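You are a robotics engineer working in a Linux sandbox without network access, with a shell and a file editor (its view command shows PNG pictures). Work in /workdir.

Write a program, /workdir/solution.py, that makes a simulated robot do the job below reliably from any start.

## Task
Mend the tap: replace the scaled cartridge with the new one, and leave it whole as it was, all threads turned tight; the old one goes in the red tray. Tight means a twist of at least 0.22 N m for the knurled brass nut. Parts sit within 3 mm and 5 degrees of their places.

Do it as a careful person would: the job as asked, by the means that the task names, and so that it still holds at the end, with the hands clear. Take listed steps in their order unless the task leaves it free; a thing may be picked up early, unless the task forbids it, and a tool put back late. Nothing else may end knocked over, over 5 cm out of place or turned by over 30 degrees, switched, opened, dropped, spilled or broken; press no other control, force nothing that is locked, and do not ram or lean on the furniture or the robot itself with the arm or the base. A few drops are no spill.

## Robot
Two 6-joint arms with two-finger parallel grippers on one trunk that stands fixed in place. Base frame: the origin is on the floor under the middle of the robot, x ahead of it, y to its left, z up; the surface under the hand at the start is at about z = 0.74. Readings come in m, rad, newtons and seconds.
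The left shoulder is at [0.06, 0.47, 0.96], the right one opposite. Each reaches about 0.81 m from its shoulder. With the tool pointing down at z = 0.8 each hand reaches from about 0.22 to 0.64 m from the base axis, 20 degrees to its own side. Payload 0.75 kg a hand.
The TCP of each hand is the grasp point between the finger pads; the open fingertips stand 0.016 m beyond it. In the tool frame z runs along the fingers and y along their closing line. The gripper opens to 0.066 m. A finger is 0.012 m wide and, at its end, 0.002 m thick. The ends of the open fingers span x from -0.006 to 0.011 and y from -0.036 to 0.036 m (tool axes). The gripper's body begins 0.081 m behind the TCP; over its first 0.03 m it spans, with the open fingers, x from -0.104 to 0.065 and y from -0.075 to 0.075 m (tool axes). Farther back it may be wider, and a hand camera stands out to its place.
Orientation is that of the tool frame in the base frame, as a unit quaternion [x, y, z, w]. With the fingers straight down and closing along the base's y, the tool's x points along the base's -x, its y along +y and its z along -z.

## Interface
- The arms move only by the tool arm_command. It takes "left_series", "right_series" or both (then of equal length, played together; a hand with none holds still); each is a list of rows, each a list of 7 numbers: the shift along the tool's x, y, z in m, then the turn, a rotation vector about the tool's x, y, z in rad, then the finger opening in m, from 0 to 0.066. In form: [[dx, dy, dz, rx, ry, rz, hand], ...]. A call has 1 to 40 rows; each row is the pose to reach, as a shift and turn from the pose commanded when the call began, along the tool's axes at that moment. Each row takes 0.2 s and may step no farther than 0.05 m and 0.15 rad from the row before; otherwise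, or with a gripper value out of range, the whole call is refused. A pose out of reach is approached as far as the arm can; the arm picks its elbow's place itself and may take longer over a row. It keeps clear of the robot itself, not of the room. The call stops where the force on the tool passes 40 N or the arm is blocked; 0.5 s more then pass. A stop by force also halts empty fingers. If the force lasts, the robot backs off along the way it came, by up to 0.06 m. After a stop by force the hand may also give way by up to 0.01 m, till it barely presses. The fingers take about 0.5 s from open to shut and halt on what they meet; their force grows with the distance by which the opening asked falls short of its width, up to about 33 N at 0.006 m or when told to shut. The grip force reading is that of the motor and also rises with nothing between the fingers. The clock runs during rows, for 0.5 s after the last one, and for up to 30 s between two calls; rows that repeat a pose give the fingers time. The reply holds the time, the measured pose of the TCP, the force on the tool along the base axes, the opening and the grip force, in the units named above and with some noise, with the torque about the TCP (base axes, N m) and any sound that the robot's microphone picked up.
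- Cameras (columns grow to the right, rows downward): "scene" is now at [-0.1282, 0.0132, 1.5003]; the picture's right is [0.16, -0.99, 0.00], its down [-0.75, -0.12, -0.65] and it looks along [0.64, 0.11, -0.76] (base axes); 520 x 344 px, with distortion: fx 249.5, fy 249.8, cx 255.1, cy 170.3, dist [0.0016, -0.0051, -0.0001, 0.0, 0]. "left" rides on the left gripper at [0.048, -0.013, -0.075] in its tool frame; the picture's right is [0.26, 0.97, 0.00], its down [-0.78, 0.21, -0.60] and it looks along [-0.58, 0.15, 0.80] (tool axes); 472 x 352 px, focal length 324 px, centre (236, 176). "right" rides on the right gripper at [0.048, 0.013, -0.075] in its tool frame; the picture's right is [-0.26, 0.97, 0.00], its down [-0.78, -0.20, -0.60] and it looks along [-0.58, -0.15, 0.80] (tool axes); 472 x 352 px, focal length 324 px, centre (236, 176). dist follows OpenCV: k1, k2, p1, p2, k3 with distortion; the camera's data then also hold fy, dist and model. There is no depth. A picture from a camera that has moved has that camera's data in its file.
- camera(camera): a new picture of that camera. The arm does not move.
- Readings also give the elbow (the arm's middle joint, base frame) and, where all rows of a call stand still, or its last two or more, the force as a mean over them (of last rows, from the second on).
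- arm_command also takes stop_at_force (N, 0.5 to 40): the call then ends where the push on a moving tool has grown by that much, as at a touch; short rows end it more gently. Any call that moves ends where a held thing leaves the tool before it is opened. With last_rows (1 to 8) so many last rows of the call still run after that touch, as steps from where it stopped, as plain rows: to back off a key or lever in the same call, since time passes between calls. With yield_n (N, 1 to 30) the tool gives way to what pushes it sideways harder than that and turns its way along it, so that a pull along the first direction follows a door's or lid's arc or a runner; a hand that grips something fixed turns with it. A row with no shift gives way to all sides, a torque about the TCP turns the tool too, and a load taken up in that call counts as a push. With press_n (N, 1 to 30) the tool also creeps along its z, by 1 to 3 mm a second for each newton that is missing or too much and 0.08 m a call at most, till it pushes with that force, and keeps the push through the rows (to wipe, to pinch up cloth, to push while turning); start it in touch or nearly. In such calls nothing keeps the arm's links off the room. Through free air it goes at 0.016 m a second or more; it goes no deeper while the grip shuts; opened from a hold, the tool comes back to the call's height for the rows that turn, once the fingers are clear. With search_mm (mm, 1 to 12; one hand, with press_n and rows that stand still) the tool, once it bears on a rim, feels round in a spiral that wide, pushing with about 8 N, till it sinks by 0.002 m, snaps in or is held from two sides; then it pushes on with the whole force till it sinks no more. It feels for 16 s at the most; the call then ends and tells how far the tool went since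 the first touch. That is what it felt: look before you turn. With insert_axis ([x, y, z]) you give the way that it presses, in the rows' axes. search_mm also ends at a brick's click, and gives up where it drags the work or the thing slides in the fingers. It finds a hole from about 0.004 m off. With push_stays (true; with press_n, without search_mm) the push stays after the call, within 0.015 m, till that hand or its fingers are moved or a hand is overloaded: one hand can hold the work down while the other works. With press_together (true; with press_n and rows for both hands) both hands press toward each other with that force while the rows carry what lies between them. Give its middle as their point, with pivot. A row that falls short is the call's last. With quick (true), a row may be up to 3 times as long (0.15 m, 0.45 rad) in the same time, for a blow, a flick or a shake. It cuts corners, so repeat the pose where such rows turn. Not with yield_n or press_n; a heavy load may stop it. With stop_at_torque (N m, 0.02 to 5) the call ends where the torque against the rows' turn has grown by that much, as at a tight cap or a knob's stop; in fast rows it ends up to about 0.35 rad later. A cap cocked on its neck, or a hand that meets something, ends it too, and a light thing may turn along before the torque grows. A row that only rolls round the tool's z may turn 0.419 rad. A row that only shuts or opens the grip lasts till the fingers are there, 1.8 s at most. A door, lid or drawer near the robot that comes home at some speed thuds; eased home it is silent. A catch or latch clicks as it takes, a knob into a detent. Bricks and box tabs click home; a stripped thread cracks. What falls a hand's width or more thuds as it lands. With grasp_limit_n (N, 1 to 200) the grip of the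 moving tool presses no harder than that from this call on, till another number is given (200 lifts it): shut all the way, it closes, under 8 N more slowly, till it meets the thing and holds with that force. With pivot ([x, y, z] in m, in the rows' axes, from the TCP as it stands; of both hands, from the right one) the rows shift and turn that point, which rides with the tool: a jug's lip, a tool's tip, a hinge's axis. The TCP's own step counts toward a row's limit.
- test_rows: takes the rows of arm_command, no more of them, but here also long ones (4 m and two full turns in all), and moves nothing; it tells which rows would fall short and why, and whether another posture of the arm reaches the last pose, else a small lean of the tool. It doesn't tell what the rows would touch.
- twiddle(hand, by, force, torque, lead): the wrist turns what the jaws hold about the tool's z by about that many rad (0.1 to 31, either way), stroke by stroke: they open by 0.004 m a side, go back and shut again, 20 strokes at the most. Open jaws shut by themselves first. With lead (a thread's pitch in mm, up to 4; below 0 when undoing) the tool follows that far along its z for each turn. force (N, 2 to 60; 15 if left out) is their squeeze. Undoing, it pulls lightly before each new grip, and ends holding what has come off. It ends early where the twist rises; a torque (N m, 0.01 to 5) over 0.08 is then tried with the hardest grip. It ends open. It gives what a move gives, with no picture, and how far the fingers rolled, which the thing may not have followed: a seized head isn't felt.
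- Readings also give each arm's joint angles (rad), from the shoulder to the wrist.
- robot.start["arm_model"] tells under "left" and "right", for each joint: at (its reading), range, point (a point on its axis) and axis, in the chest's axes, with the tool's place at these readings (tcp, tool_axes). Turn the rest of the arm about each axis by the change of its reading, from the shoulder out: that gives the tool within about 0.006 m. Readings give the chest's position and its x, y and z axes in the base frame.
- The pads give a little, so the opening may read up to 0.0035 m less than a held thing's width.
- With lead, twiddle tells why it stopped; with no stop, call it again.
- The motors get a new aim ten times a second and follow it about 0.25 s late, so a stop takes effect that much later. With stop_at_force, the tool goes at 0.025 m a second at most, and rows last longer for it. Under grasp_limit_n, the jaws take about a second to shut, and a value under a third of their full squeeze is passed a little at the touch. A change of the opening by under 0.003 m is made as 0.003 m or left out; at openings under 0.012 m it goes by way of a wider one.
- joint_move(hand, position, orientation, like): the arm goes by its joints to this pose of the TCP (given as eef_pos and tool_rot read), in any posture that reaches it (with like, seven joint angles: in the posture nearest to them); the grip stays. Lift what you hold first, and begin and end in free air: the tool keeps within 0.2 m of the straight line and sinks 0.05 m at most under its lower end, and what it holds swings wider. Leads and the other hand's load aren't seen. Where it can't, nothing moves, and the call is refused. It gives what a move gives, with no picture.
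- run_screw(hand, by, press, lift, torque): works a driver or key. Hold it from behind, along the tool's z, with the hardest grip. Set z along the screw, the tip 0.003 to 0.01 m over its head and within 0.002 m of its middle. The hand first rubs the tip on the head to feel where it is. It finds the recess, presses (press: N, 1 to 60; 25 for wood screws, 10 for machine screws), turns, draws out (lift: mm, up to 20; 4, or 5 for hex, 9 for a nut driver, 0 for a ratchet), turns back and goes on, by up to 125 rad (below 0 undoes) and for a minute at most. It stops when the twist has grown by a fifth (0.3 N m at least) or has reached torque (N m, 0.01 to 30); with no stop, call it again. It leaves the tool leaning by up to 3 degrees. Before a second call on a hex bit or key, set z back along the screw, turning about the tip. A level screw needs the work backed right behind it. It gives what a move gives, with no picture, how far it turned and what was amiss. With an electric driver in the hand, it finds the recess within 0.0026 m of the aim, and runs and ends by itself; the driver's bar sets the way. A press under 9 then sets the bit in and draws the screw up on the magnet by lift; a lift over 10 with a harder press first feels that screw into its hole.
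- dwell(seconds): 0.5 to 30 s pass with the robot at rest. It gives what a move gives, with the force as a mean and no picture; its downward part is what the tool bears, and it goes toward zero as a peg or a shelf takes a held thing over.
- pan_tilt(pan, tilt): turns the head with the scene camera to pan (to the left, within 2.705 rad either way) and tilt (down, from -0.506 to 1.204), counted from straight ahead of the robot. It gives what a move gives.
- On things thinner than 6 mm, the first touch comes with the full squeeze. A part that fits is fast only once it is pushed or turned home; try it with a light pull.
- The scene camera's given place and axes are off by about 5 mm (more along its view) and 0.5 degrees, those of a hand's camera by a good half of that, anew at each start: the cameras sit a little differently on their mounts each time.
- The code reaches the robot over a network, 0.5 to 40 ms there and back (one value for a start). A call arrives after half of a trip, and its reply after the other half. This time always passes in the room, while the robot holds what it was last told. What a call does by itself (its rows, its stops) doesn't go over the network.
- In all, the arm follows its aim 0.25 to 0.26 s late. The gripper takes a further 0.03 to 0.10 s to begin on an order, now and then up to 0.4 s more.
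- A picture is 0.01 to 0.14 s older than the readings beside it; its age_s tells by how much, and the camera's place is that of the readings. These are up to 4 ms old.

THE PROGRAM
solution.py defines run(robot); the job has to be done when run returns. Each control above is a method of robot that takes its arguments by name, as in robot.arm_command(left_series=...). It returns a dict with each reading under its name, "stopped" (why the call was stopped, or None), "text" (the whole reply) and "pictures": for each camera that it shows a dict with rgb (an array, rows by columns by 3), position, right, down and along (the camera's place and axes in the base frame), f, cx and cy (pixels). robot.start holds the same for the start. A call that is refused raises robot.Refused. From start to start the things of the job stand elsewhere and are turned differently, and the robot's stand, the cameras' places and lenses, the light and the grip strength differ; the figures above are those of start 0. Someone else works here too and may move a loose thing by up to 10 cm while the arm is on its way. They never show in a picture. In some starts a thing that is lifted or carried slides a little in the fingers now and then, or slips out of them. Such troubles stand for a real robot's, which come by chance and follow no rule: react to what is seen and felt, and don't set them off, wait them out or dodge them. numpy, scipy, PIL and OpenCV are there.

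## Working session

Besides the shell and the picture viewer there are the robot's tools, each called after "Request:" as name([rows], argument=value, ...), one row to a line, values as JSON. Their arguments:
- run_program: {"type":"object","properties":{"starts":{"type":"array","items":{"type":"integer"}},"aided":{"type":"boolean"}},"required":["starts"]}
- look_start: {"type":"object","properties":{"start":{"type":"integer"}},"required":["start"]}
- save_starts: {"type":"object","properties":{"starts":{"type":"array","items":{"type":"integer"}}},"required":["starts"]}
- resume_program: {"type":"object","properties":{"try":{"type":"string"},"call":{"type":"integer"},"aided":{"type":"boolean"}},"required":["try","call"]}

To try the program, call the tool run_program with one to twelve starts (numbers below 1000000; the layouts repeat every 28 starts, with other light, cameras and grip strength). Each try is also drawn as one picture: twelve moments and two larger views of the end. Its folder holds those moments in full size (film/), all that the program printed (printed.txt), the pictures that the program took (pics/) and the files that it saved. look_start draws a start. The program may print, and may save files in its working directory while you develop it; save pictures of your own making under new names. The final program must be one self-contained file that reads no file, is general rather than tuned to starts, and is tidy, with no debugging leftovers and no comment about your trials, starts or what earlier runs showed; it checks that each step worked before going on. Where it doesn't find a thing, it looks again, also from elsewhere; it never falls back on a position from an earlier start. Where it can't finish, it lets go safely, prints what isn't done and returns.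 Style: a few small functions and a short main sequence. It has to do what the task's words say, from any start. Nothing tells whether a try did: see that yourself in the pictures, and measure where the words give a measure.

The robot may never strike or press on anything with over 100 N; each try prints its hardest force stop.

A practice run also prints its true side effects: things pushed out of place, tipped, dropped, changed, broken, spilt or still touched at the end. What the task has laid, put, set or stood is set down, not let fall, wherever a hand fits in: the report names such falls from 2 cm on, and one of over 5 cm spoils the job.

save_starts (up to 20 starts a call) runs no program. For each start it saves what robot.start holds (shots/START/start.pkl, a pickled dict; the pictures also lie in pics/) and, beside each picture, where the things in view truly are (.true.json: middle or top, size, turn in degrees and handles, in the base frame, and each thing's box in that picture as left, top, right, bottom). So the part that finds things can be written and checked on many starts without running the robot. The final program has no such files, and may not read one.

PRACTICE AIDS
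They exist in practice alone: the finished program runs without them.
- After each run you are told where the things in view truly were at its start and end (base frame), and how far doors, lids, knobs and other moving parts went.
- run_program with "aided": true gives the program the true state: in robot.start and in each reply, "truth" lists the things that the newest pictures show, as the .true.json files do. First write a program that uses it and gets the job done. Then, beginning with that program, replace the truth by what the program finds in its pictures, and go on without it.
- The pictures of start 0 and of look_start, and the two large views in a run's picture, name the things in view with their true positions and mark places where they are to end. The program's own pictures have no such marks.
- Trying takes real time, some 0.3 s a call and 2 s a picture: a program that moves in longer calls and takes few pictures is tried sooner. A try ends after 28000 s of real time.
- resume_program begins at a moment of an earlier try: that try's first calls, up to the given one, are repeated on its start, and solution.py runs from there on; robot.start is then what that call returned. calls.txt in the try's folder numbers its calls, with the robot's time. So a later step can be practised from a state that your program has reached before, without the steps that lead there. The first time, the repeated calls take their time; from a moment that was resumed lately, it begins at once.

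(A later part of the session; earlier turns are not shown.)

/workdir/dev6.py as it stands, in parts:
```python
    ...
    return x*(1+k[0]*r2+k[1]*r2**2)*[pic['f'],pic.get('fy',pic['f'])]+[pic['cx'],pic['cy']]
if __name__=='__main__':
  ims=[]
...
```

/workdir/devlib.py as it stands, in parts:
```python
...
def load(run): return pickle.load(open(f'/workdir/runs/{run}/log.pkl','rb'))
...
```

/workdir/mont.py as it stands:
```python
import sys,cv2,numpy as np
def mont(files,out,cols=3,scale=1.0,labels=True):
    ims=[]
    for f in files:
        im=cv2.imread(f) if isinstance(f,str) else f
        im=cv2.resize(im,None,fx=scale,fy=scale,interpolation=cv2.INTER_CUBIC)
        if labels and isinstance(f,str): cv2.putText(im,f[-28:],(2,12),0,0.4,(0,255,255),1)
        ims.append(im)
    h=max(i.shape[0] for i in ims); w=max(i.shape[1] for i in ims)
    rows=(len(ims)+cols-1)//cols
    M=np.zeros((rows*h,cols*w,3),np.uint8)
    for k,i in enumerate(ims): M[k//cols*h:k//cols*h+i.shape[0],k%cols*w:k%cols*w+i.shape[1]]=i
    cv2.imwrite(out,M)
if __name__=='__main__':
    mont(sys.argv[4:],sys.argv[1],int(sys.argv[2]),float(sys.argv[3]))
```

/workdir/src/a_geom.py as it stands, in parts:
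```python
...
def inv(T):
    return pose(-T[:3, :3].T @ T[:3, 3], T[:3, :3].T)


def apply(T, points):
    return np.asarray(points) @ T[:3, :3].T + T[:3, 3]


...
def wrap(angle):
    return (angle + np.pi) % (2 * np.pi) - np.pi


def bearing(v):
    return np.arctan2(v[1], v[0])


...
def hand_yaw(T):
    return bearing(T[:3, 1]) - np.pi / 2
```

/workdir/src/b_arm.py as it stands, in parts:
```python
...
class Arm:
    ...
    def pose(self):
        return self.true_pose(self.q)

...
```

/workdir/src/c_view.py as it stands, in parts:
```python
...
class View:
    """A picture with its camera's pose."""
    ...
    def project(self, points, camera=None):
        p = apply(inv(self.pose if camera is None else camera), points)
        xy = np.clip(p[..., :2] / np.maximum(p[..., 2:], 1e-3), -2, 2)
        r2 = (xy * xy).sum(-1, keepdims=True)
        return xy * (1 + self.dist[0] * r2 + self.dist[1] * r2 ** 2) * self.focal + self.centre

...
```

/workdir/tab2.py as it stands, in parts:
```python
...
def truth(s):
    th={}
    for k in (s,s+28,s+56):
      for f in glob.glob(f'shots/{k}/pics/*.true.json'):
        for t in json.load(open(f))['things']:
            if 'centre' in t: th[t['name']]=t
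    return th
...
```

View /workdir/v/a.png

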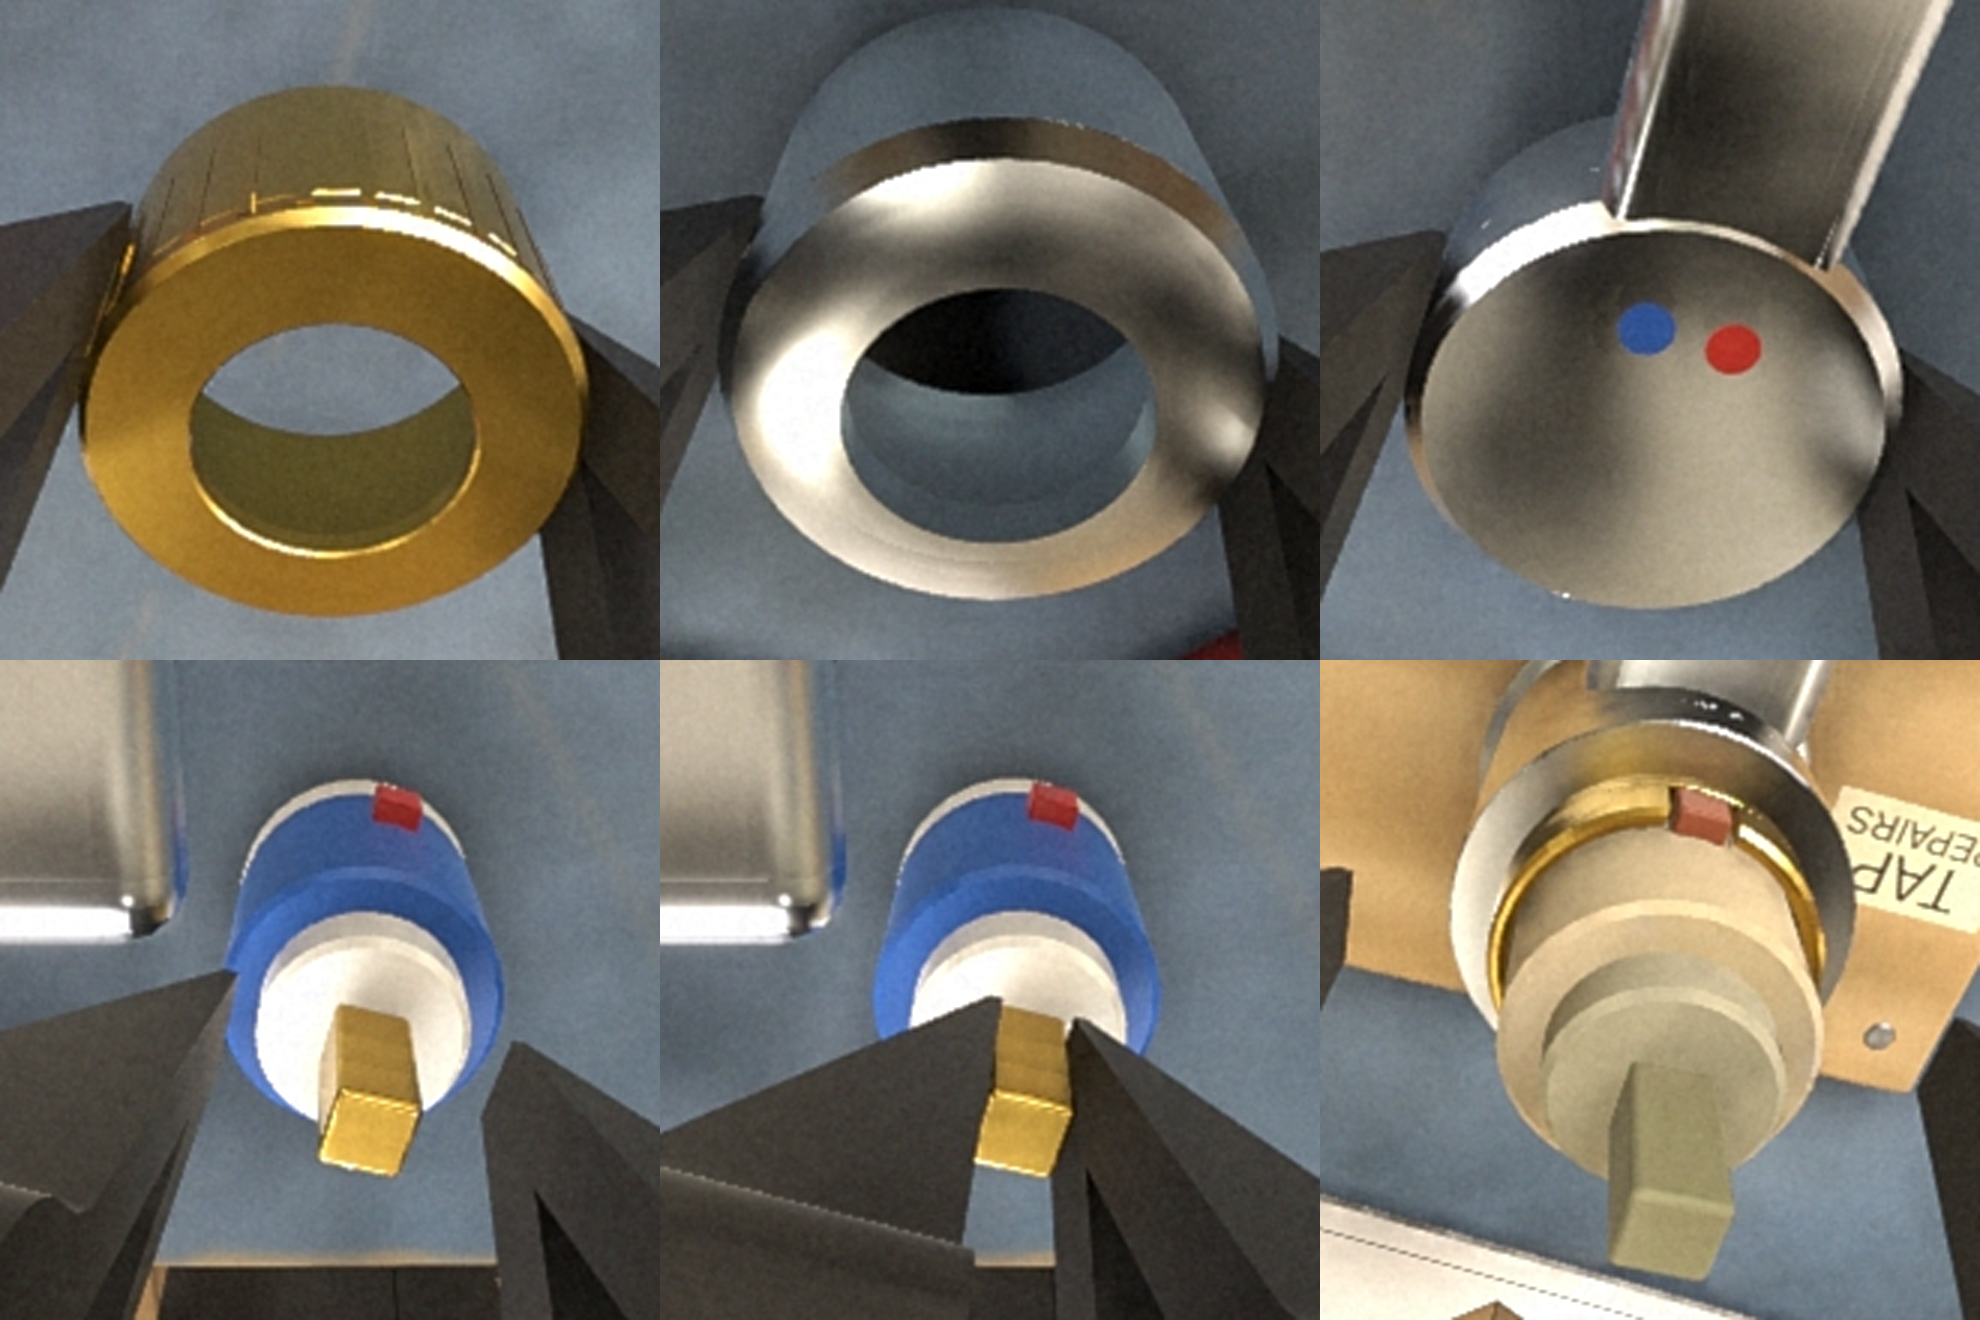

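```bash
cd /workdir && export OMP_NUM_THREADS=1 && cat > t7.py <<'E'
from devlib import *
def getV():
    V={}
    for r,ds in pickle.load(open('V.pkl','rb')).items():
        V[r]=[]
        for d in ds:
            v=View.__new__(View); v.__dict__=d; V[r].append(v)
    return V
V=getV()
if __name__=='__main__':
  for r,vs in V.items():
    for i,v in enumerate(vs):
        print(r,i,v.side,(v.tool[:3,3]*1000).round(),round(np.degrees(wrap(hand_yaw(v.tool)))),round(v.width*1000),[(n[:7].replace('knurled','nut'),(apply(inv(pose([0.412,0.03,0.74])),t['centre'])*1000).round().astype(int).tolist(),int(t['yaw']),t['tilt']) for n,t in v.truth.items() if n[:3] in ('tap','chr','knu','new','sca')])
E
python3 t7.py | cut -c1-260
```

```text
012 0 left [  1.   1. 185.] 0 66 [('new car', [-122, -34, 34], 75, 0), ('chrome ', [0, 0, 91], -90, 0), ('tap lev', [-34, 0, 126], -90, 0)]
012 1 left [ -0.  -1. 134.] 0 66 [('new car', [-122, -34, 34], 75, 0), ('chrome ', [0, 0, 91], -90, 0), ('tap lev', [-34, 0, 126], -90, 0)]
012 2 left [  0.  -0. 132.] 0 47 [('new car', [-122, -34, 34], 75, 0), ('chrome ', [0, 0, 91], -90, 0), ('tap lev', [-34, 0, 126], -90, 0)]
012 3 left [ -0.  -0. 173.] 0 47 [('new car', [-122, -34, 34], 75, 0), ('chrome ', [0, 0, 91], -90, 0), ('tap lev', [-34, 0, 165], -90, 0), ('scaled ', [-1, 0, 94], -90, 0)]
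012 4 left [ -0.   1. 190.] 0 47 [('new car', [-122, -34, 34], 75, 0), ('chrome ', [0, 0, 91], -90, 0), ('tap lev', [-34, 1, 183], -90, 0), ('scaled ', [-1, 0, 94], -90, 0)]
013 0 left [ 62. 149.  19.] -90 47 [('new car', [-122, -34, 34], 75, 0), ('chrome ', [0, 0, 91], -90, 0), ('tap lev', [62, 183, 13], 180, 0)]
013 1 left [ 62. 149.  19.] -90 66 [('new car', [-122, -34, 34], 75, 0), ('chrome ', [0, 0, 91], -90, 0), ('tap lev', [62, 183, 12], 180, 0)]
013 2 left [ 63. 150. 110.] -90 66 [('new car', [-122, -34, 34], 75, 0), ('chrome ', [0, 0, 91], -90, 0), ('tap lev', [62, 183, 12], 180, 0), ('scaled ', [-1, 0, 94], -90, 0)]
013 3 left [  0.  -1. 193.] 0 66 [('new car', [-122, -34, 34], 75, 0), ('nut', [0, 0, 88], -90, 0), ('chrome ', [0, 0, 91], -90, 0), ('tap lev', [62, 183, 12], 180, 0), ('scaled ', [-1, 0, 94], -90, 0)]
013 4 left [  1.  -4. 114.] 0 66 [('new car', [-122, -34, 34], 75, 0), ('nut', [0, 0, 88], -90, 0), ('chrome ', [0, 0, 91], -90, 0), ('tap lev', [62, 183, 12], 180, 0), ('scaled ', [-1, 0, 94], -90, 0)]
013 5 left [  2.  -1. 113.] 0 51 [('new car', [-122, -34, 34], 75, 0), ('nut', [0, 0, 88], -90, 0), ('chrome ', [0, 0, 91], -90, 0), ('tap lev', [62, 183, 12], 180, 0), ('scaled ', [-1, 0, 94], -90, 0)]
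013 6 left [  1.   1. 136.] 0 51 [('new car', [-122, -34, 34], 75, 0), ('nut', [0, 0, 88], -90, 0), ('chrome ', [-1, 1, 113], -90, 0), ('tap lev', [62, 183, 12], 180, 0), ('scaled ', [-1, 0, 94], -90, 0)]
016 0 left [  1.   3. 167.] 96 46 [('new car', [-122, -34, 34], 75, 0), ('nut', [0, 3, 161], 9, 0), ('chrome ', [-142, 83, 21], -90, 0), ('tap lev', [61, 183, 12], -180, 0), ('scaled ', [-1, 0, 94], -90, 0)]
016 1 left [  2. 310.  46.] 0 46 [('new car', [-122, -34, 34], 75, 0), ('nut', [2, 311, 42], -87, 0), ('chrome ', [-142, 83, 21], -90, 0), ('tap lev', [61, 183, 12], -180, 0), ('scaled ', [-1, 0, 94], -90, 0)]
016 2 left [  3. 309.  19.] 0 46 [('new car', [-122, -34, 34], 75, 0), ('nut', [3, 310, 16], -87, 0), ('chrome ', [-142, 83, 21], -90, 0), ('tap lev', [61, 183, 12], -180, 0), ('scaled ', [-1, 0, 94], -90, 0)]
016 3 left [  0. 310. 104.] 0 66 [('new car', [-122, -34, 34], 75, 0), ('nut', [3, 310, 16], -87, 0), ('chrome ', [-142, 83, 21], -90, 0), ('tap lev', [61, 183, 12], -180, 0), ('scaled ', [-1, 0, 94], -90, 0)]
016 4 left [ -1.   1. 179.] 0 66 [('new car', [-122, -34, 34], 75, 0), ('nut', [3, 310, 16], -87, 0), ('chrome ', [-142, 83, 21], -90, 0), ('tap lev', [61, 183, 12], -180, 0), ('scaled ', [-1, 0, 94], -90, 0)]
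016 5 left [  1.  -1. 152.] 0 66 [('new car', [-122, -34, 34], 75, 0), ('nut', [3, 310, 16], -87, 0), ('chrome ', [-142, 83, 21], -90, 0), ('tap lev', [61, 183, 12], -180, 0), ('scaled ', [-1, 0, 94], -90, 0)]
016 6 left [ -1.  -2. 107.] 0 66 [('new car', [-122, -34, 34], 75, 0), ('nut', [3, 310, 16], -87, 0), ('chrome ', [-142, 83, 21], -90, 0), ('tap lev', [61, 183, 12], -180, 0), ('scaled ', [-1, 0, 94], -90, 0)]
016 7 left [ -0.  -2. 105.] 0 33 [('new car', [-122, -34, 34], 75, 0), ('nut', [3, 310, 16], -87, 0), ('chrome ', [-142, 83, 21], -90, 0), ('tap lev', [61, 183, 12], -180, 0), ('scaled ', [-1, -1, 94], -90, 0)]
016 8 left [ -2.   2. 159.] 0 8 [('new car', [-122, -34, 34], 75, 0), ('nut', [3, 310, 16], -87, 0), ('chrome ', [-142, 83, 21], -90, 0), ('tap lev', [61, 183, 12], -180, 0), ('scaled ', [-4, 2, 125], -90, 2)]
016 9 left [-62. 200.  70.] 0 8 [('new car', [-122, -34, 34], 75, 0), ('nut', [3, 310, 16], -87, 0), ('chrome ', [-142, 83, 21], -90, 0), ('tap lev', [61, 183, 12], -180, 0), ('scaled ', [-64, 201, 38], -90, 0)]
016 10 left [-62. 200.  69.] 0 8 [('new car', [-122, -34, 34], 75, 0), ('nut', [3, 310, 16], -87, 0), ('chrome ', [-142, 83, 21], -90, 0), ('tap lev', [61, 183, 12], -180, 0), ('scaled ', [-64, 201, 38], -90, 1)]
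016 11 left [-62. 200. 179.] 0 66 [('new car', [-122, -34, 34], 75, 0), ('nut', [3, 310, 16], -87, 0), ('chrome ', [-142, 83, 21], -90, 0), ('tap lev', [61, 183, 12], -180, 0), ('scaled ', [-65, 201, 38], -90, 0)]
016 12 left [  7.  36. 133.] -120 66 [('new car', [-122, -34, 34], 75, 0), ('nut', [3, 310, 16], -87, 0), ('chrome ', [-142, 83, 21], -90, 0), ('tap lev', [61, 183, 12], -180, 0), ('scaled ', [-65, 201, 38], -90, 0)]
016 13 left [-14.  33. 132.] -85 66 [('new car', [-122, -34, 34], 75, 0), ('nut', [3, 310, 16], -87, 0), ('chrome ', [-142, 83, 21], -90, 0), ('tap lev', [61, 183, 12], -180, 0), ('scaled ', [-65, 201, 38], -90, 0)]
016 14 left [-31.  20. 134.] -51 66 [('new car', [-122, -34, 34], 75, 0), ('nut', [3, 310, 16], -87, 0), ('chrome ', [-142, 83, 21], -90, 0), ('tap lev', [61, 183, 12], -180, 0), ('scaled ', [-65, 201, 38], -90, 0)]
016 15 left [-37.  -1. 133.] -17 66 [('new car', [-122, -34, 34], 75, 0), ('nut', [3, 310, 16], -87, 0), ('chrome ', [-142, 83, 21], -90, 0), ('tap lev', [61, 183, 12], -180, 0), ('scaled ', [-65, 201, 38], -90, 0)]
016 16 left [-30. -22. 133.] 18 66 [('new car', [-122, -34, 34], 75, 0), ('nut', [3, 310, 16], -87, 0), ('chrome ', [-142, 83, 21], -90, 0), ('tap lev', [61, 183, 12], -180, 0), ('scaled ', [-65, 201, 38], -90, 0)]
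016 17 left [-29.   0. 130.] 134 66 [('new car', [-122, -34, 34], 75, 0), ('nut', [3, 310, 16], -87, 0), ('chrome ', [-142, 83, 21], -90, 0), ('tap lev', [61, 183, 12], -180, 0), ('scaled ', [-65, 201, 38], -90, 0)]
019 0 left [-64. -36. 127.] 159 66 [('new car', [-122, -34, 34], 75, 0), ('nut', [3, 310, 16], -87, 0), ('chrome ', [-142, 83, 21], -90, 0), ('tap lev', [61, 183, 12], -180, 0), ('scaled ', [-64, 201, 38], -90, 0)]
019 1 left [-79.   6. 126.] -156 66 [('new car', [-122, -34, 34], 75, 0), ('nut', [3, 310, 16], -87, 0), ('chrome ', [-142, 83, 21], -90, 0), ('tap lev', [61, 183, 12], -180, 0), ('scaled ', [-64, 201, 38], -90, 0)]
019 2 left [-122.   24.  126.] -110 66 [('new car', [-122, -34, 34], 75, 0), ('nut', [3, 310, 16], -87, 0), ('chrome ', [-142, 83, 21], -90, 0), ('tap lev', [61, 183, 12], -180, 0), ('scaled ', [-64, 201, 38], -90, 0)]
019 3 left [-165.    8.  125.] -64 66 [('new car', [-122, -34, 34], 75, 0), ('nut', [3, 310, 16], -87, 0), ('chrome ', [-142, 83, 21], -90, 0), ('tap lev', [61, 183, 12], -180, 0), ('scaled ', [-64, 201, 38], -90, 0)]
019 4 left [-184.  -33.  125.] -18 66 [('new car', [-122, -34, 34], 75, 0), ('nut', [3, 310, 16], -87, 0), ('chrome ', [-142, 83, 21], -90, 0), ('tap lev', [61, 183, 12], -180, 0), ('scaled ', [-64, 201, 38], -90, 0)]
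019 5 left [-168.  -77.  125.] 28 66 [('new car', [-122, -34, 34], 75, 0), ('nut', [3, 310, 16], -87, 0), ('chrome ', [-142, 83, 21], -90, 0), ('tap lev', [61, 183, 12], -180, 0), ('scaled ', [-64, 201, 38], -90, 0)]
019 6 left [-121.  -92.  126.] 74 66 [('new car', [-122, -34, 34], 75, 0), ('nut', [3, 310, 16], -87, 0), ('chrome ', [-142, 83, 21], -90, 0), ('tap lev', [61, 183, 12], -180, 0), ('scaled ', [-64, 201, 38], -90, 0)]
019 7 left [-122.  -34.  150.] 165 30 [('new car', [-122, -34, 34], 75, 0), ('nut', [3, 310, 16], -87, 0), ('chrome ', [-142, 83, 21], -90, 0), ('tap lev', [61, 183, 12], -180, 0), ('scaled ', [-64, 201, 38], -90, 0)]
019 8 left [-122.  -35.  102.] 165 30 [('new car', [-122, -34, 34], 75, 0), ('nut', [3, 310, 16], -87, 0), ('chrome ', [-142, 83, 21], -90, 0), ('tap lev', [61, 183, 12], -180, 0), ('scaled ', [-64, 201, 38], -90, 0)]
019 9 left [-123.  -34.   68.] 165 30 [('new car', [-122, -34, 34], 75, 0), ('nut', [3, 310, 16], -87, 0), ('chrome ', [-142, 83, 21], -90, 0), ('tap lev', [61, 183, 12], -180, 0), ('scaled ', [-64, 201, 38], -90, 0)]
019 10 left [-123.  -35.   68.] 165 8 [('new car', [-122, -34, 34], 75, 0), ('nut', [3, 310, 16], -87, 0), ('chrome ', [-142, 83, 21], -90, 0), ('tap lev', [61, 183, 12], -180, 0), ('scaled ', [-64, 201, 38], -90, 0)]
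019 11 left [-123.  -33.  168.] 165 8 [('new car', [-123, -32, 135], 75, 0), ('nut', [3, 310, 16], -87, 0), ('chrome ', [-142, 83, 21], -90, 0), ('tap lev', [61, 183, 12], -180, 0), ('scaled ', [-64, 201, 38], -90, 0)]
019 12 left [  1.   1. 175.] 0 8 [('new car', [-2, 1, 142], -90, 1), ('nut', [3, 310, 16], -87, 0), ('chrome ', [-142, 83, 21], -90, 0), ('tap lev', [61, 183, 12], -180, 0), ('scaled ', [-64, 201, 38], -90, 0)]
019 13 left [  2.  -1. 126.] 0 8 [('new car', [-1, -1, 94], -90, 0), ('nut', [3, 310, 16], -87, 0), ('chrome ', [-142, 83, 21], -90, 0), ('tap lev', [61, 183, 12], -180, 0), ('scaled ', [-64, 201, 38], -90, 0)]
019 14 left [ -1.   0. 159.] 0 30 [('new car', [-1, -1, 94], -90, 0), ('nut', [3, 310, 16], -87, 0), ('chrome ', [-142, 83, 21], -90, 0), ('tap lev', [61, 183, 12], -180, 0), ('scaled ', [-64, 201, 38], -90, 0)]
020 0 left [-16. 365. 107.] -89 66 [('new car', [-1, -1, 94], -90, 0), ('nut', [3, 310, 16], -87, 0), ('chrome ', [-142, 83, 21], -90, 0), ('tap lev', [61, 183, 12], -180, 0), ('scaled ', [-64, 201, 38], -90, 0)]
020 1 left [-55. 311. 106.] -19 66 [('new car', [-1, -1, 94], -90, 0), ('nut', [3, 310, 16], -87, 0), ('chrome ', [-142, 83, 21], -90, 0), ('tap lev', [61, 183, 12], -180, 0), ('scaled ', [-64, 201, 38], -90, 0)]
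020 2 left [-21. 254. 106.] 49 66 [('new car', [-1, -1, 94], -90, 0), ('nut', [3, 310, 16], -87, 0), ('chrome ', [-142, 83, 21], -90, 0), ('tap lev', [61, 183, 12], -180, 0), ('scaled ', [-64, 201, 38], -90, 0)]
020 3 left [  5. 308.  82.] 0 66 [('new car', [-1, -1, 94], -90, 0), ('nut', [3, 310, 16], -87, 0), ('chrome ', [-142, 83, 21], -90, 0), ('tap lev', [61, 183, 12], -180, 0), ('scaled ', [-64, 201, 38], -90, 0)]
020 4 left [  5. 309.  25.] 0 66 [('new car', [-1, -1, 94], -90, 0), ('nut', [3, 310, 16], -87, 0), ('chrome ', [-142, 83, 21], -90, 0), ('tap lev', [61, 183, 12], -180, 0), ('scaled ', [-64, 201, 38], -90, 0)]
020 5 left [  5. 309.  25.] 0 46 [('new car', [-1, -1, 94], -90, 0), ('nut', [3, 310, 16], -87, 0), ('chrome ', [-142, 83, 21], -90, 0), ('tap lev', [61, 183, 12], -180, 0), ('scaled ', [-64, 201, 38], -90, 0)]
020 6 left [ -0.   0. 169.] 98 46 [('new car', [-1, -1, 94], -90, 0), ('nut', [-1, -1, 155], 9, 1), ('chrome ', [-142, 83, 21], -90, 0), ('tap lev', [61, 183, 12], -180, 0), ('scaled ', [-64, 201, 38], -90, 0)]
020 7 left [  1.  -1. 120.] 98 46 [('new car', [-1, -1, 94], -90, 0), ('nut', [0, -2, 107], 9, 1), ('chrome ', [-142, 83, 21], -90, 0), ('tap lev', [61, 183, 12], -180, 0), ('scaled ', [-64, 201, 38], -90, 0)]
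020 8 left [ -1.  -1. 176.] 0 60 [('new car', [-1, 0, 94], -90, 0), ('nut', [0, 0, 88], 9, 0), ('chrome ', [-142, 83, 21], -90, 0), ('tap lev', [61, 183, 12], -180, 0), ('scaled ', [-64, 201, 38], -90, 0)]
021 0 left [-121.  138.  107.] -128 66 [('new car', [-1, 0, 94], -90, 0), ('nut', [0, 0, 88], 11, 0), ('chrome ', [-142, 83, 21], -90, 0), ('tap lev', [61, 183, 12], -180, 0), ('scaled ', [-64, 201, 38], -90, 0)]
021 1 left [-186.  120.  105.] -59 66 [('new car', [-1, 0, 94], -90, 0), ('nut', [0, 0, 88], 11, 0), ('chrome ', [-142, 83, 21], -90, 0), ('tap lev', [61, 183, 12], -180, 0), ('scaled ', [-64, 201, 38], -90, 0)]
021 2 left [-194.   55.  106.] 10 66 [('new car', [-1, 0, 94], -90, 0), ('nut', [0, 0, 88], 11, 0), ('chrome ', [-142, 83, 21], -90, 0), ('tap lev', [61, 183, 12], -180, 0), ('scaled ', [-64, 201, 38], -90, 0)]
021 3 left [-141.   83.  101.] 0 66 [('new car', [-1, 0, 94], -90, 0), ('nut', [0, 0, 88], 11, 0), ('chrome ', [-142, 83, 21], -90, 0), ('tap lev', [61, 183, 12], -180, 0), ('scaled ', [-64, 201, 38], -90, 0)]
021 4 left [-140.   82.   32.] 0 66 [('new car', [-1, 0, 94], -90, 0), ('nut', [0, 0, 88], 11, 0), ('chrome ', [-142, 83, 21], -90, 0), ('tap lev', [61, 183, 12], -180, 0), ('scaled ', [-64, 201, 38], -90, 0)]
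021 5 left [-140.   82.   32.] 0 51 [('new car', [-1, 0, 94], -90, 0), ('nut', [0, 0, 88], 11, 0), ('chrome ', [-142, 84, 21], -90, 0), ('tap lev', [61, 183, 12], -180, 0), ('scaled ', [-64, 201, 38], -90, 0)]
021 6 left [  0.   2. 174.] 0 51 [('new car', [-1, 0, 94], -90, 0), ('nut', [0, 0, 88], 11, 0), ('chrome ', [-3, 2, 163], -90, 0), ('tap lev', [61, 183, 12], -180, 0), ('scaled ', [-64, 201, 38], -90, 0)]
021 7 left [  2.  -0. 122.] 0 51 [('new car', [-1, 0, 94], -90, 0), ('nut', [0, 0, 88], 11, 0), ('chrome ', [-1, 0, 111], -90, 0), ('tap lev', [61, 183, 12], -180, 0), ('scaled ', [-64, 201, 38], -90, 0)]
021 8 left [ 3. -1. 97.] 0 51 [('new car', [-1, 0, 94], -90, 0), ('nut', [0, 0, 88], 11, 0), ('chrome ', [0, 0, 91], -90, 0), ('tap lev', [61, 183, 12], -180, 0), ('scaled ', [-64, 201, 38], -90, 0)]
021 9 left [ -1.   0. 180.] 0 66 [('new car', [-1, 0, 94], -90, 0), ('nut', [0, 0, 88], 11, 0), ('chrome ', [0, 0, 91], -90, 0), ('tap lev', [61, 183, 12], -180, 0), ('scaled ', [-64, 201, 38], -90, 0)]
021 10 left [ 59. 207. 107.] -103 66 [('new car', [-1, 0, 94], -90, 0), ('nut', [0, 0, 88], 11, 0), ('chrome ', [0, 0, 91], -90, 0), ('tap lev', [61, 183, 12], -180, 0), ('scaled ', [-64, 201, 38], -90, 0)]
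021 11 left [  4. 165. 105.] -35 66 [('new car', [-1, 0, 94], -90, 0), ('nut', [0, 0, 88], 11, 0), ('chrome ', [0, 0, 91], -90, 0), ('tap lev', [61, 183, 12], -180, 0), ('scaled ', [-64, 201, 38], -90, 0)]
021 12 left [ 24. 102. 105.] 34 66 [('new car', [-1, 0, 94], -90, 0), ('nut', [0, 0, 88], 11, 0), ('chrome ', [0, 0, 91], -90, 0), ('tap lev', [61, 183, 12], -180, 0), ('scaled ', [-64, 201, 38], -90, 0)]
021 13 left [ 62. 147. 100.] -90 66 [('new car', [-1, 0, 94], -90, 0), ('nut', [0, 0, 88], 11, 0), ('chrome ', [0, 0, 91], -90, 0), ('tap lev', [61, 183, 12], -180, 0), ('scaled ', [-64, 201, 38], -90, 0)]
021 14 left [ 62. 148.  20.] -90 66 [('new car', [-1, 0, 94], -90, 0), ('nut', [0, 0, 88], 11, 0), ('chrome ', [0, 0, 91], -90, 0), ('tap lev', [61, 183, 12], -180, 0), ('scaled ', [-64, 201, 38], -90, 0)]
021 15 left [ 62. 148.  19.] -90 47 [('new car', [-1, 0, 94], -90, 0), ('nut', [0, 0, 88], 11, 0), ('chrome ', [0, 0, 91], -90, 0), ('tap lev', [61, 183, 13], -180, 0), ('scaled ', [-64, 201, 38], -90, 0)]
021 16 left [ -1.  -0. 173.] 0 47 [('new car', [-1, 0, 94], -90, 0), ('nut', [0, 0, 88], 11, 0), ('chrome ', [0, 0, 91], -90, 0), ('tap lev', [-36, 0, 165], -90, 0), ('scaled ', [-64, 201, 38], -90, 0)]
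021 17 left [  0.  -1. 152.] 0 47 [('new car', [-1, 0, 94], -90, 0), ('nut', [0, 0, 88], 11, 0), ('chrome ', [0, 0, 91], -90, 0), ('tap lev', [-35, -1, 145], -90, 0), ('scaled ', [-64, 201, 38], -90, 0)]
021 18 left [  3.  -1. 126.] 0 46 [('new car', [-1, 0, 94], -90, 0), ('nut', [0, 0, 88], 11, 0), ('chrome ', [0, 0, 91], -90, 0), ('tap lev', [-34, 0, 126], -90, 0), ('scaled ', [-64, 201, 38], -90, 0)]
021 19 left [ -1.  -1. 178.] 0 66 [('new car', [-1, 0, 94], -90, 0), ('nut', [0, 0, 88], 11, 0), ('chrome ', [0, 0, 91], -90, 0), ('tap lev', [-34, 0, 126], -90, 0), ('scaled ', [-64, 201, 38], -90, 0)]
```

```bash
cd /workdir && export OMP_NUM_THREADS=1 && cat > t8.py <<'E'
from t7 import *
def mask(v,mount,width):
    out=[]
    for s in (-1,1):
        pts=np.array([[0.0105,0,0.016],[-0.002,0,0.016],[0.0105,0.003,0.016],[0.029,0,-0.04],[-0.009,0,-0.04],[0.029,0.03,-0.04],[-0.009,0.03,-0.04]])
        pts[:,1]=s*(pts[:,1]+width/2)
        out.append(cv2.convexHull(v.project(pts,mount).astype(np.int32)))
    return out
ims=[]
for v in (V['016'][3],V['016'][1],V['019'][7],V['019'][11],V['021'][5],V['016'][7]):
    im=(255*(v.rgb[...,::-1]/255)**0.6).astype(np.uint8).copy()
    cv2.polylines(im,mask(v,inv(v.tool)@v.pose,v.width),True,(0,255,0),1); ims.append(im)
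mont(ims,'v/a.png',3,1.3)
E
python3 t8.py
```

```text
(no output)
```

View /workdir/v/a.png

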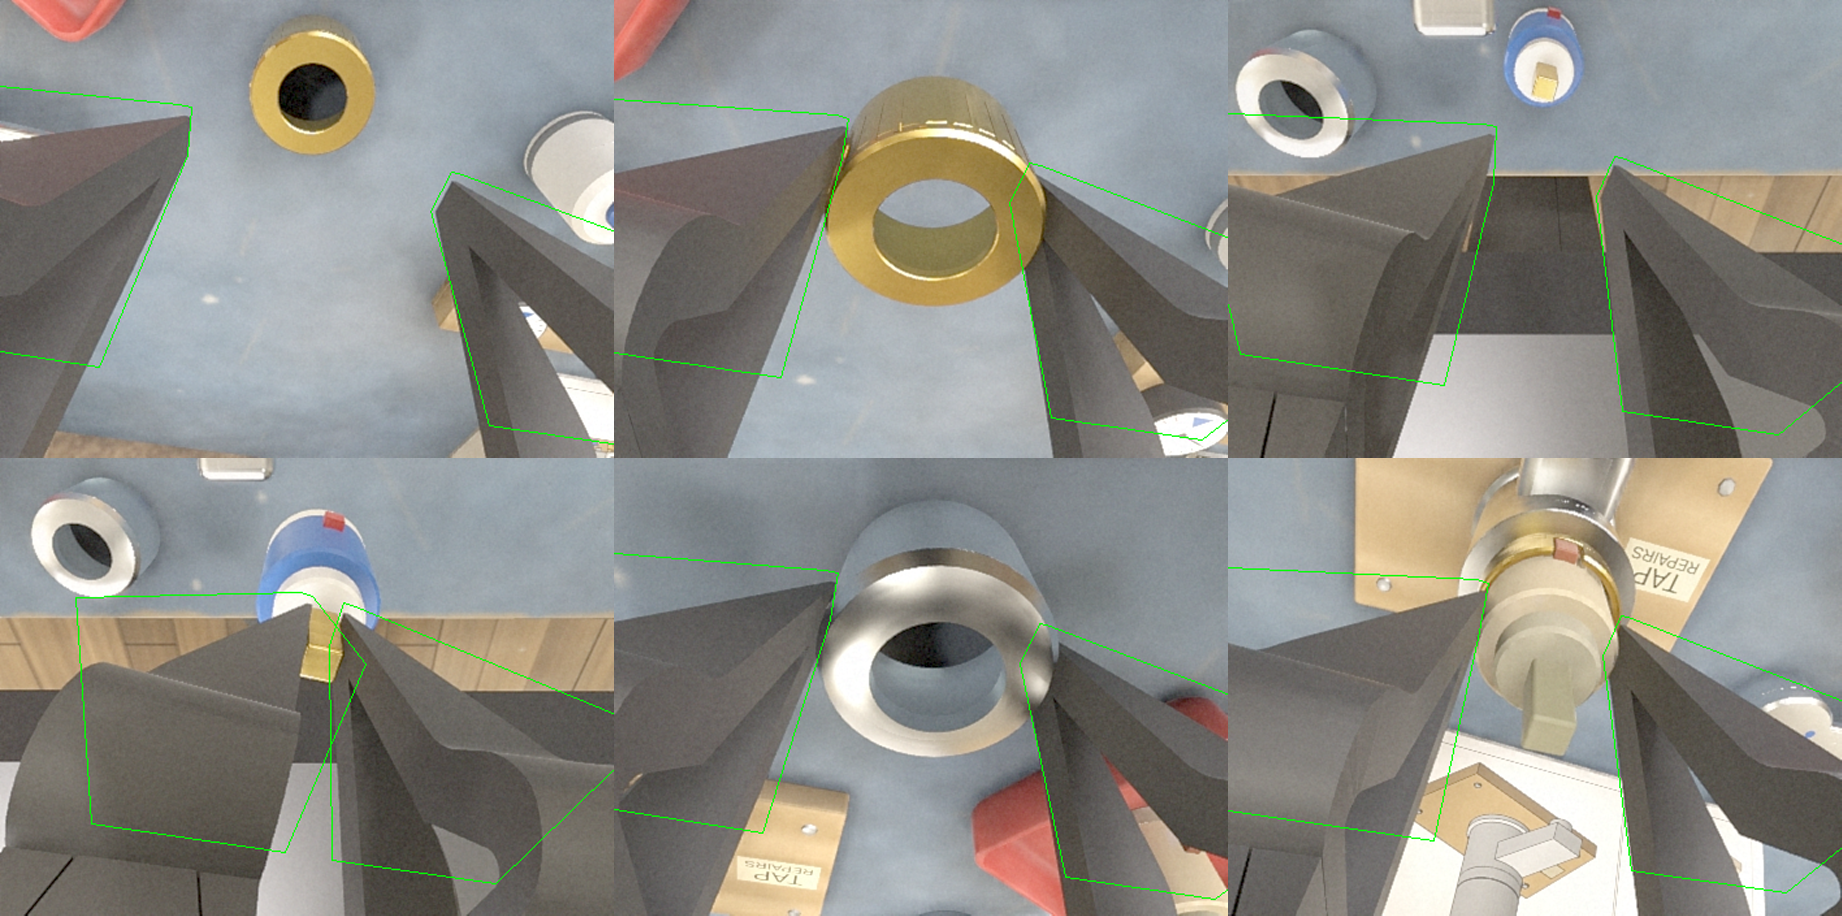

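```bash
cd /workdir && export OMP_NUM_THREADS=1 && cat > t9.py <<'E'
from t7 import *
# (r,z) edge maps of each part from close views
def field(v,s=0.8):
    L=cv2.GaussianBlur(np.log(v.rgb+20),(0,0),s)
    g=cv2.Sobel(L,-1,1,0,scale=1/8)+1j*cv2.Sobel(L,-1,0,1,scale=1/8)
    Z=(g*g).sum(-1); return Z/(np.abs(Z)+0.03**2)**0.75
def rz(v,c,rs,zs,near):
    Z=field(v); t=np.linspace(0,2*np.pi,90,endpoint=False)
    if near:
        b=bearing(v.pose[:3,3]-np.r_[c[:2],0]); t=b+np.linspace(-1,1,60)
    R,H,T=np.meshgrid(rs,zs,t,indexing='ij')
    P=np.stack([c[0]+R*np.cos(T),c[1]+R*np.sin(T),H+c[2]],-1); D=np.stack([-np.sin(T),np.cos(T),0*T],-1)
    p=v.project(P); d=v.project(P+1e-4*D)-p; d=d[...,0]+1j*d[...,1]; d/=abs(d)
    s=map_coordinates(Z.real,[p[...,1],p[...,0]],order=1)+1j*map_coordinates(Z.imag,[p[...,1],p[...,0]],order=1)
    return (-s*np.conj(d*d)).real.mean(-1)
from scipy.optimize import minimize
ims=[]
for name,v,c,H,r0 in (('nut',V['020'][4],[0.003,0.310,-0.004],0.031,0.0125),('shroud',V['021'][4],[-0.142,0.083,0],0.041,0.014),('lever',V['021'][14],[0.061,0.149,0],0.023,0.0215),('new',V['019'][9],[-0.1225,-0.0355,0],0.047,0.012),('old',V['016'][6],[0,0,0.06],0.047,0.012)):
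    best=max(((rz(v,[c[0]+dx,c[1]+dy,c[2]],r0+np.arange(-8,9)*0.00025,np.array([H]),False).max(),dx,dy) for dx in np.arange(-8,9)*0.0004 for dy in np.arange(-8,9)*0.0004))
    print(name,best); c=[c[0]+best[1],c[1]+best[2],c[2]]
    rs=np.arange(0.008,0.029,0.0001); zs=np.arange(-0.004,0.054,0.0001)
    for near in (False,True):
        M=rz(v,c,rs,zs,near).T[::-1]
        im=cv2.applyColorMap((255*np.clip(M/M.max(),0,1)).astype(np.uint8),cv2.COLORMAP_INFERNO)
        for r in (10,15,20,25): cv2.putText(im,str(r),((r-8)*10-6,575),0,0.35,(255,255,255),1); im[560:565,(r-8)*10]=255
        for z in range(0,51,5): cv2.putText(im,str(z),(8,579-(z+4)*10+3),0,0.35,(255,255,255),1); im[579-(z+4)*10,:6]=255
        ims.append(im)
        from scipy.ndimage import maximum_filter
        pk=np.argwhere((M==maximum_filter(M,9))&(M>0.3*M.max()))
        print('  near' if near else '  all',[(round(rs[j]*1000,1),round(zs[::-1][i]*1000,1),round(M[i,j],2)) for i,j in pk])
mont(ims,'v/a.png',10,0.95)
E
python3 t9.py | sed 's/np.float64//g'
```

```text
nut ((0.7536567727495196), (-0.0004), (-0.0008))
  all [((16.3), (37.7), (0.26)), ((22.3), (31.4), (0.5)), ((13.1), (30.8), (0.76)), ((23.3), (30.1), (0.5)), ((19.3), (23.3), (0.25)), ((20.4), (22.1), (0.27)), ((21.3), (21.0), (0.24)), ((8.0), (20.4), (0.28)), ((15.5), (9.2), (0.25))]
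  near [((22.4), (31.9), (0.6)), ((13.2), (31.3), (0.87)), ((23.3), (30.0), (0.55)), ((21.5), (25.1), (0.42)), ((21.3), (24.6), (0.42)), ((19.6), (20.1), (0.37)), ((19.4), (19.6), (0.37)), ((17.3), (18.6), (0.29)), ((18.6), (17.5), (0.37)), ((16.4), (16.4), (0.28)), ((18.1), (16.2), (0.37)), ((15.9), (15.1), (0.28)), ((15.6), (14.4), (0.28)), ((17.4), (14.4), (0.36)), ((17.1), (13.6), (0.35)), ((16.9), (13.1), (0.35)), ((14.7), (12.2), (0.27)), ((16.4), (11.7), (0.36)), ((14.3), (11.2), (0.27)), ((13.7), (9.8), (0.27)), ((15.6), (9.6), (0.35)), ((14.9), (7.7), (0.33)), ((14.0), (5.5), (0.33)), ((11.6), (4.6), (0.31)), ((13.6), (4.5), (0.34)), ((13.3), (3.7), (0.34)), ((11.1), (3.3), (0.31)), ((12.4), (1.3), (0.34)), ((9.1), (-1.6), (0.29)), ((8.6), (-2.8), (0.3)), ((8.1), (-4.0), (0.3))]
shroud ((0.567969977326951), (-0.0016), (-0.0024000000000000002))
  all [((8.2), (47.2), (0.21)), ((16.5), (46.1), (0.23)), ((21.3), (41.6), (0.23)), ((13.9), (40.7), (0.61)), ((23.8), (38.7), (0.55)), ((17.1), (36.8), (0.19)), ((25.9), (36.3), (0.34)), ((22.9), (35.9), (0.2)), ((21.5), (32.0), (0.21)), ((10.1), (21.3), (0.19)), ((10.8), (20.3), (0.19)), ((15.0), (14.4), (0.23)), ((17.7), (10.3), (0.22)), ((25.4), (-1.6), (0.25))]
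  near [((28.8), (52.3), (0.26)), ((27.8), (49.7), (0.23)), ((8.0), (47.0), (0.23)), ((13.9), (40.8), (0.73)), ((23.8), (38.7), (0.61)), ((25.8), (35.7), (0.36)), ((9.5), (32.1), (0.43)), ((24.1), (30.1), (0.25)), ((19.9), (27.7), (0.35)), ((23.0), (26.6), (0.23)), ((22.0), (23.8), (0.23)), ((18.4), (23.7), (0.33)), ((18.2), (23.2), (0.33)), ((18.0), (22.7), (0.33)), ((21.4), (22.0), (0.23)), ((17.4), (21.0), (0.32)), ((21.1), (20.9), (0.23)), ((20.9), (20.2), (0.23)), ((16.7), (19.2), (0.32)), ((20.3), (18.6), (0.23)), ((16.4), (18.4), (0.32)), ((20.0), (17.6), (0.24)), ((15.8), (16.8), (0.32)), ((19.6), (16.4), (0.24)), ((19.0), (14.7), (0.25)), ((14.7), (13.8), (0.32)), ((18.7), (13.6), (0.25)), ((18.1), (11.8), (0.25)), ((16.9), (8.2), (0.23)), ((16.5), (7.0), (0.24)), ((16.0), (5.5), (0.24)), ((25.8), (1.5), (0.32)), ((8.0), (-3.9), (0.42))]
lever ((0.45485998768501473), (0.0004), (0.0008))
  all [((24.2), (30.1), (0.14)), ((23.9), (29.2), (0.15)), ((18.4), (26.7), (0.15)), ((19.4), (25.6), (0.16)), ((21.5), (23.3), (0.48)), ((20.7), (21.2), (0.21)), ((23.5), (20.9), (0.35)), ((19.1), (17.4), (0.17)), ((12.6), (2.3), (0.15))]
  near [((28.4), (39.8), (0.22)), ((27.9), (38.4), (0.2)), ((24.1), (29.7), (0.39)), ((24.0), (27.4), (0.28)), ((21.5), (23.5), (0.62)), ((23.6), (21.3), (0.31)), ((17.7), (12.1), (0.38)), ((17.0), (10.4), (0.39)), ((13.7), (4.9), (0.39)), ((13.3), (3.9), (0.39)), ((11.4), (-0.5), (0.42)), ((11.1), (-1.2), (0.42)), ((11.0), (-3.9), (0.4)), ((9.9), (-4.0), (0.43))]
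new ((0.37873912683586775), (0.0008), (0.0))
  all [((14.7), (52.4), (0.18)), ((16.0), (49.8), (0.22)), ((12.5), (46.7), (0.39)), ((18.4), (46.6), (0.12)), ((17.8), (44.7), (0.14)), ((13.4), (43.1), (0.31)), ((13.2), (42.4), (0.31)), ((12.6), (40.2), (0.34)), ((16.4), (39.9), (0.24)), ((17.3), (38.6), (0.24)), ((8.8), (29.2), (0.13)), ((22.2), (29.1), (0.13)), ((23.6), (27.8), (0.13)), ((21.5), (26.9), (0.13)), ((23.2), (26.2), (0.12)), ((17.7), (11.5), (0.19)), ((17.3), (9.8), (0.19)), ((16.4), (5.4), (0.2)), ((17.5), (2.6), (0.25))]
  near [((13.2), (48.6), (0.36)), ((17.6), (43.8), (0.26)), ((12.5), (39.7), (0.63)), ((16.3), (39.6), (0.27)), ((17.3), (38.6), (0.22)), ((16.0), (38.5), (0.27)), ((24.1), (29.8), (0.21)), ((14.2), (29.2), (0.2)), ((13.9), (28.1), (0.2)), ((12.9), (25.1), (0.19)), ((12.2), (23.0), (0.19)), ((10.6), (18.0), (0.2)), ((17.0), (8.6), (0.51)), ((16.6), (6.6), (0.51)), ((17.6), (3.1), (0.57)), ((17.3), (1.4), (0.58))]
old ((0.17467031434116806), (-0.0012000000000000001), (-0.0012000000000000001))
  all [((18.9), (53.9), (0.09)), ((21.2), (51.9), (0.09)), ((11.2), (48.2), (0.18)), ((12.2), (47.2), (0.18)), ((26.0), (46.9), (0.14)), ((27.4), (45.4), (0.12)), ((14.0), (44.6), (0.12)), ((28.8), (43.7), (0.1)), ((16.2), (41.0), (0.21)), ((12.2), (40.4), (0.14)), ((17.0), (39.3), (0.26)), ((18.2), (36.8), (0.14)), ((18.5), (34.2), (0.12)), ((18.7), (31.9), (0.13)), ((22.2), (30.1), (0.1)), ((21.8), (28.7), (0.1)), ((18.8), (26.1), (0.23)), ((19.7), (25.6), (0.19)), ((19.5), (24.4), (0.19)), ((18.3), (24.3), (0.24)), ((19.4), (23.4), (0.18)), ((20.1), (22.3), (0.21)), ((17.4), (21.4), (0.25)), ((19.9), (21.4), (0.21)), ((22.2), (20.0), (0.11)), ((18.9), (19.9), (0.2)), ((18.7), (19.0), (0.19)), ((18.2), (17.3), (0.19)), ((15.8), (16.8), (0.14)), ((17.9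), (15.9), (0.2)), ((17.6), (15.2), (0.2)), ((19.0), (14.8), (0.13)), ((15.0), (14.6), (0.12)), ((20.4), (13.1), (0.23)), ((20.1), (11.8), (0.22)), ((25.5), (11.5), (0.3)), ((19.8), (10.5), (0.23)), ((13.4), (9.6), (0.12)), ((19.5), (9.3), (0.23)), ((15.6), (8.7), (0.1)), ((15.2), (7.4), (0.1)), ((12.4), (7.0), (0.13)), ((14.3), (4.7), (0.11)), ((11.6), (4.5), (0.13)), ((24.5), (3.6), (0.16)), ((27.5), (3.2), (0.1)), ((17.3), (2.1), (0.13)), ((27.2), (1.6), (0.1)), ((13.3), (1.5), (0.09)), ((23.9), (0.5), (0.14)), ((16.7), (-0.6), (0.14)), ((26.6), (-0.8), (0.12)), ((9.2), (-2.2), (0.12)), ((16.3), (-2.2), (0.14)), ((16.1), (-2.8), (0.14)), ((8.5), (-4.0), (0.11)), ((26.2), (-4.0), (0.14))]
  near [((11.2), (48.1), (0.2)), ((12.1), (46.9), (0.28)), ((17.7), (44.3), (0.2)), ((12.3), (40.7), (0.26)), ((17.4), (40.3), (0.28)), ((16.0), (40.2), (0.21)), ((24.1), (35.9), (0.17)), ((15.3), (34.9), (0.21)), ((20.8), (31.7), (0.43)), ((20.5), (30.4), (0.43)), ((25.4), (29.7), (0.15)), ((20.1), (29.6), (0.43)), ((11.7), (26.6), (0.18)), ((18.6), (25.3), (0.5)), ((28.8), (24.3), (0.17)), ((10.6), (24.1), (0.18)), ((19.5), (24.0), (0.33)), ((20.3), (23.2), (0.41)), ((19.3), (22.7), (0.32)), ((28.0), (22.7), (0.19)), ((8.0), (22.3), (0.15)), ((28.6), (22.0), (0.19)), ((18.8), (19.3), (0.35)), ((18.5), (18.0), (0.36)), ((15.6), (16.3), (0.39)), ((17.8), (15.5), (0.33)), ((25.8), (13.4), (0.44)), ((17.0), (12.9), (0.31)), ((14.4), (12.8), (0.4)), ((25.7), (12.8), (0.44)), ((16.5), (11.8), (0.3)), ((20.0), (11.3), (0.47)), ((15.9), (10.0), (0.29)), ((19.7), (10.0), (0.47)), ((28.9), (9.3), (0.15)), ((15.6), (8.9), (0.29)), ((25.5), (8.6), (0.43)), ((15.2), (7.9), (0.29)), ((14.8), (6.6), (0.28)), ((25.0), (6.2), (0.44)), ((14.4), (5.0), (0.27)), ((27.7), (3.6), (0.19)), ((17.3), (2.3),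 (0.34)), ((17.0), (0.7), (0.35)), ((10.2), (0.6), (0.36)), ((27.0), (0.5), (0.21)), ((18.1), (-0.6), (0.19)), ((16.6), (-0.8), (0.35)), ((12.1), (-1.9), (0.21)), ((17.6), (-2.8), (0.19)), ((11.5), (-3.7), (0.22)), ((8.6), (-4.0), (0.38)), ((17.4), (-4.0), (0.19)), ((26.2), (-4.0), (0.26))]
```

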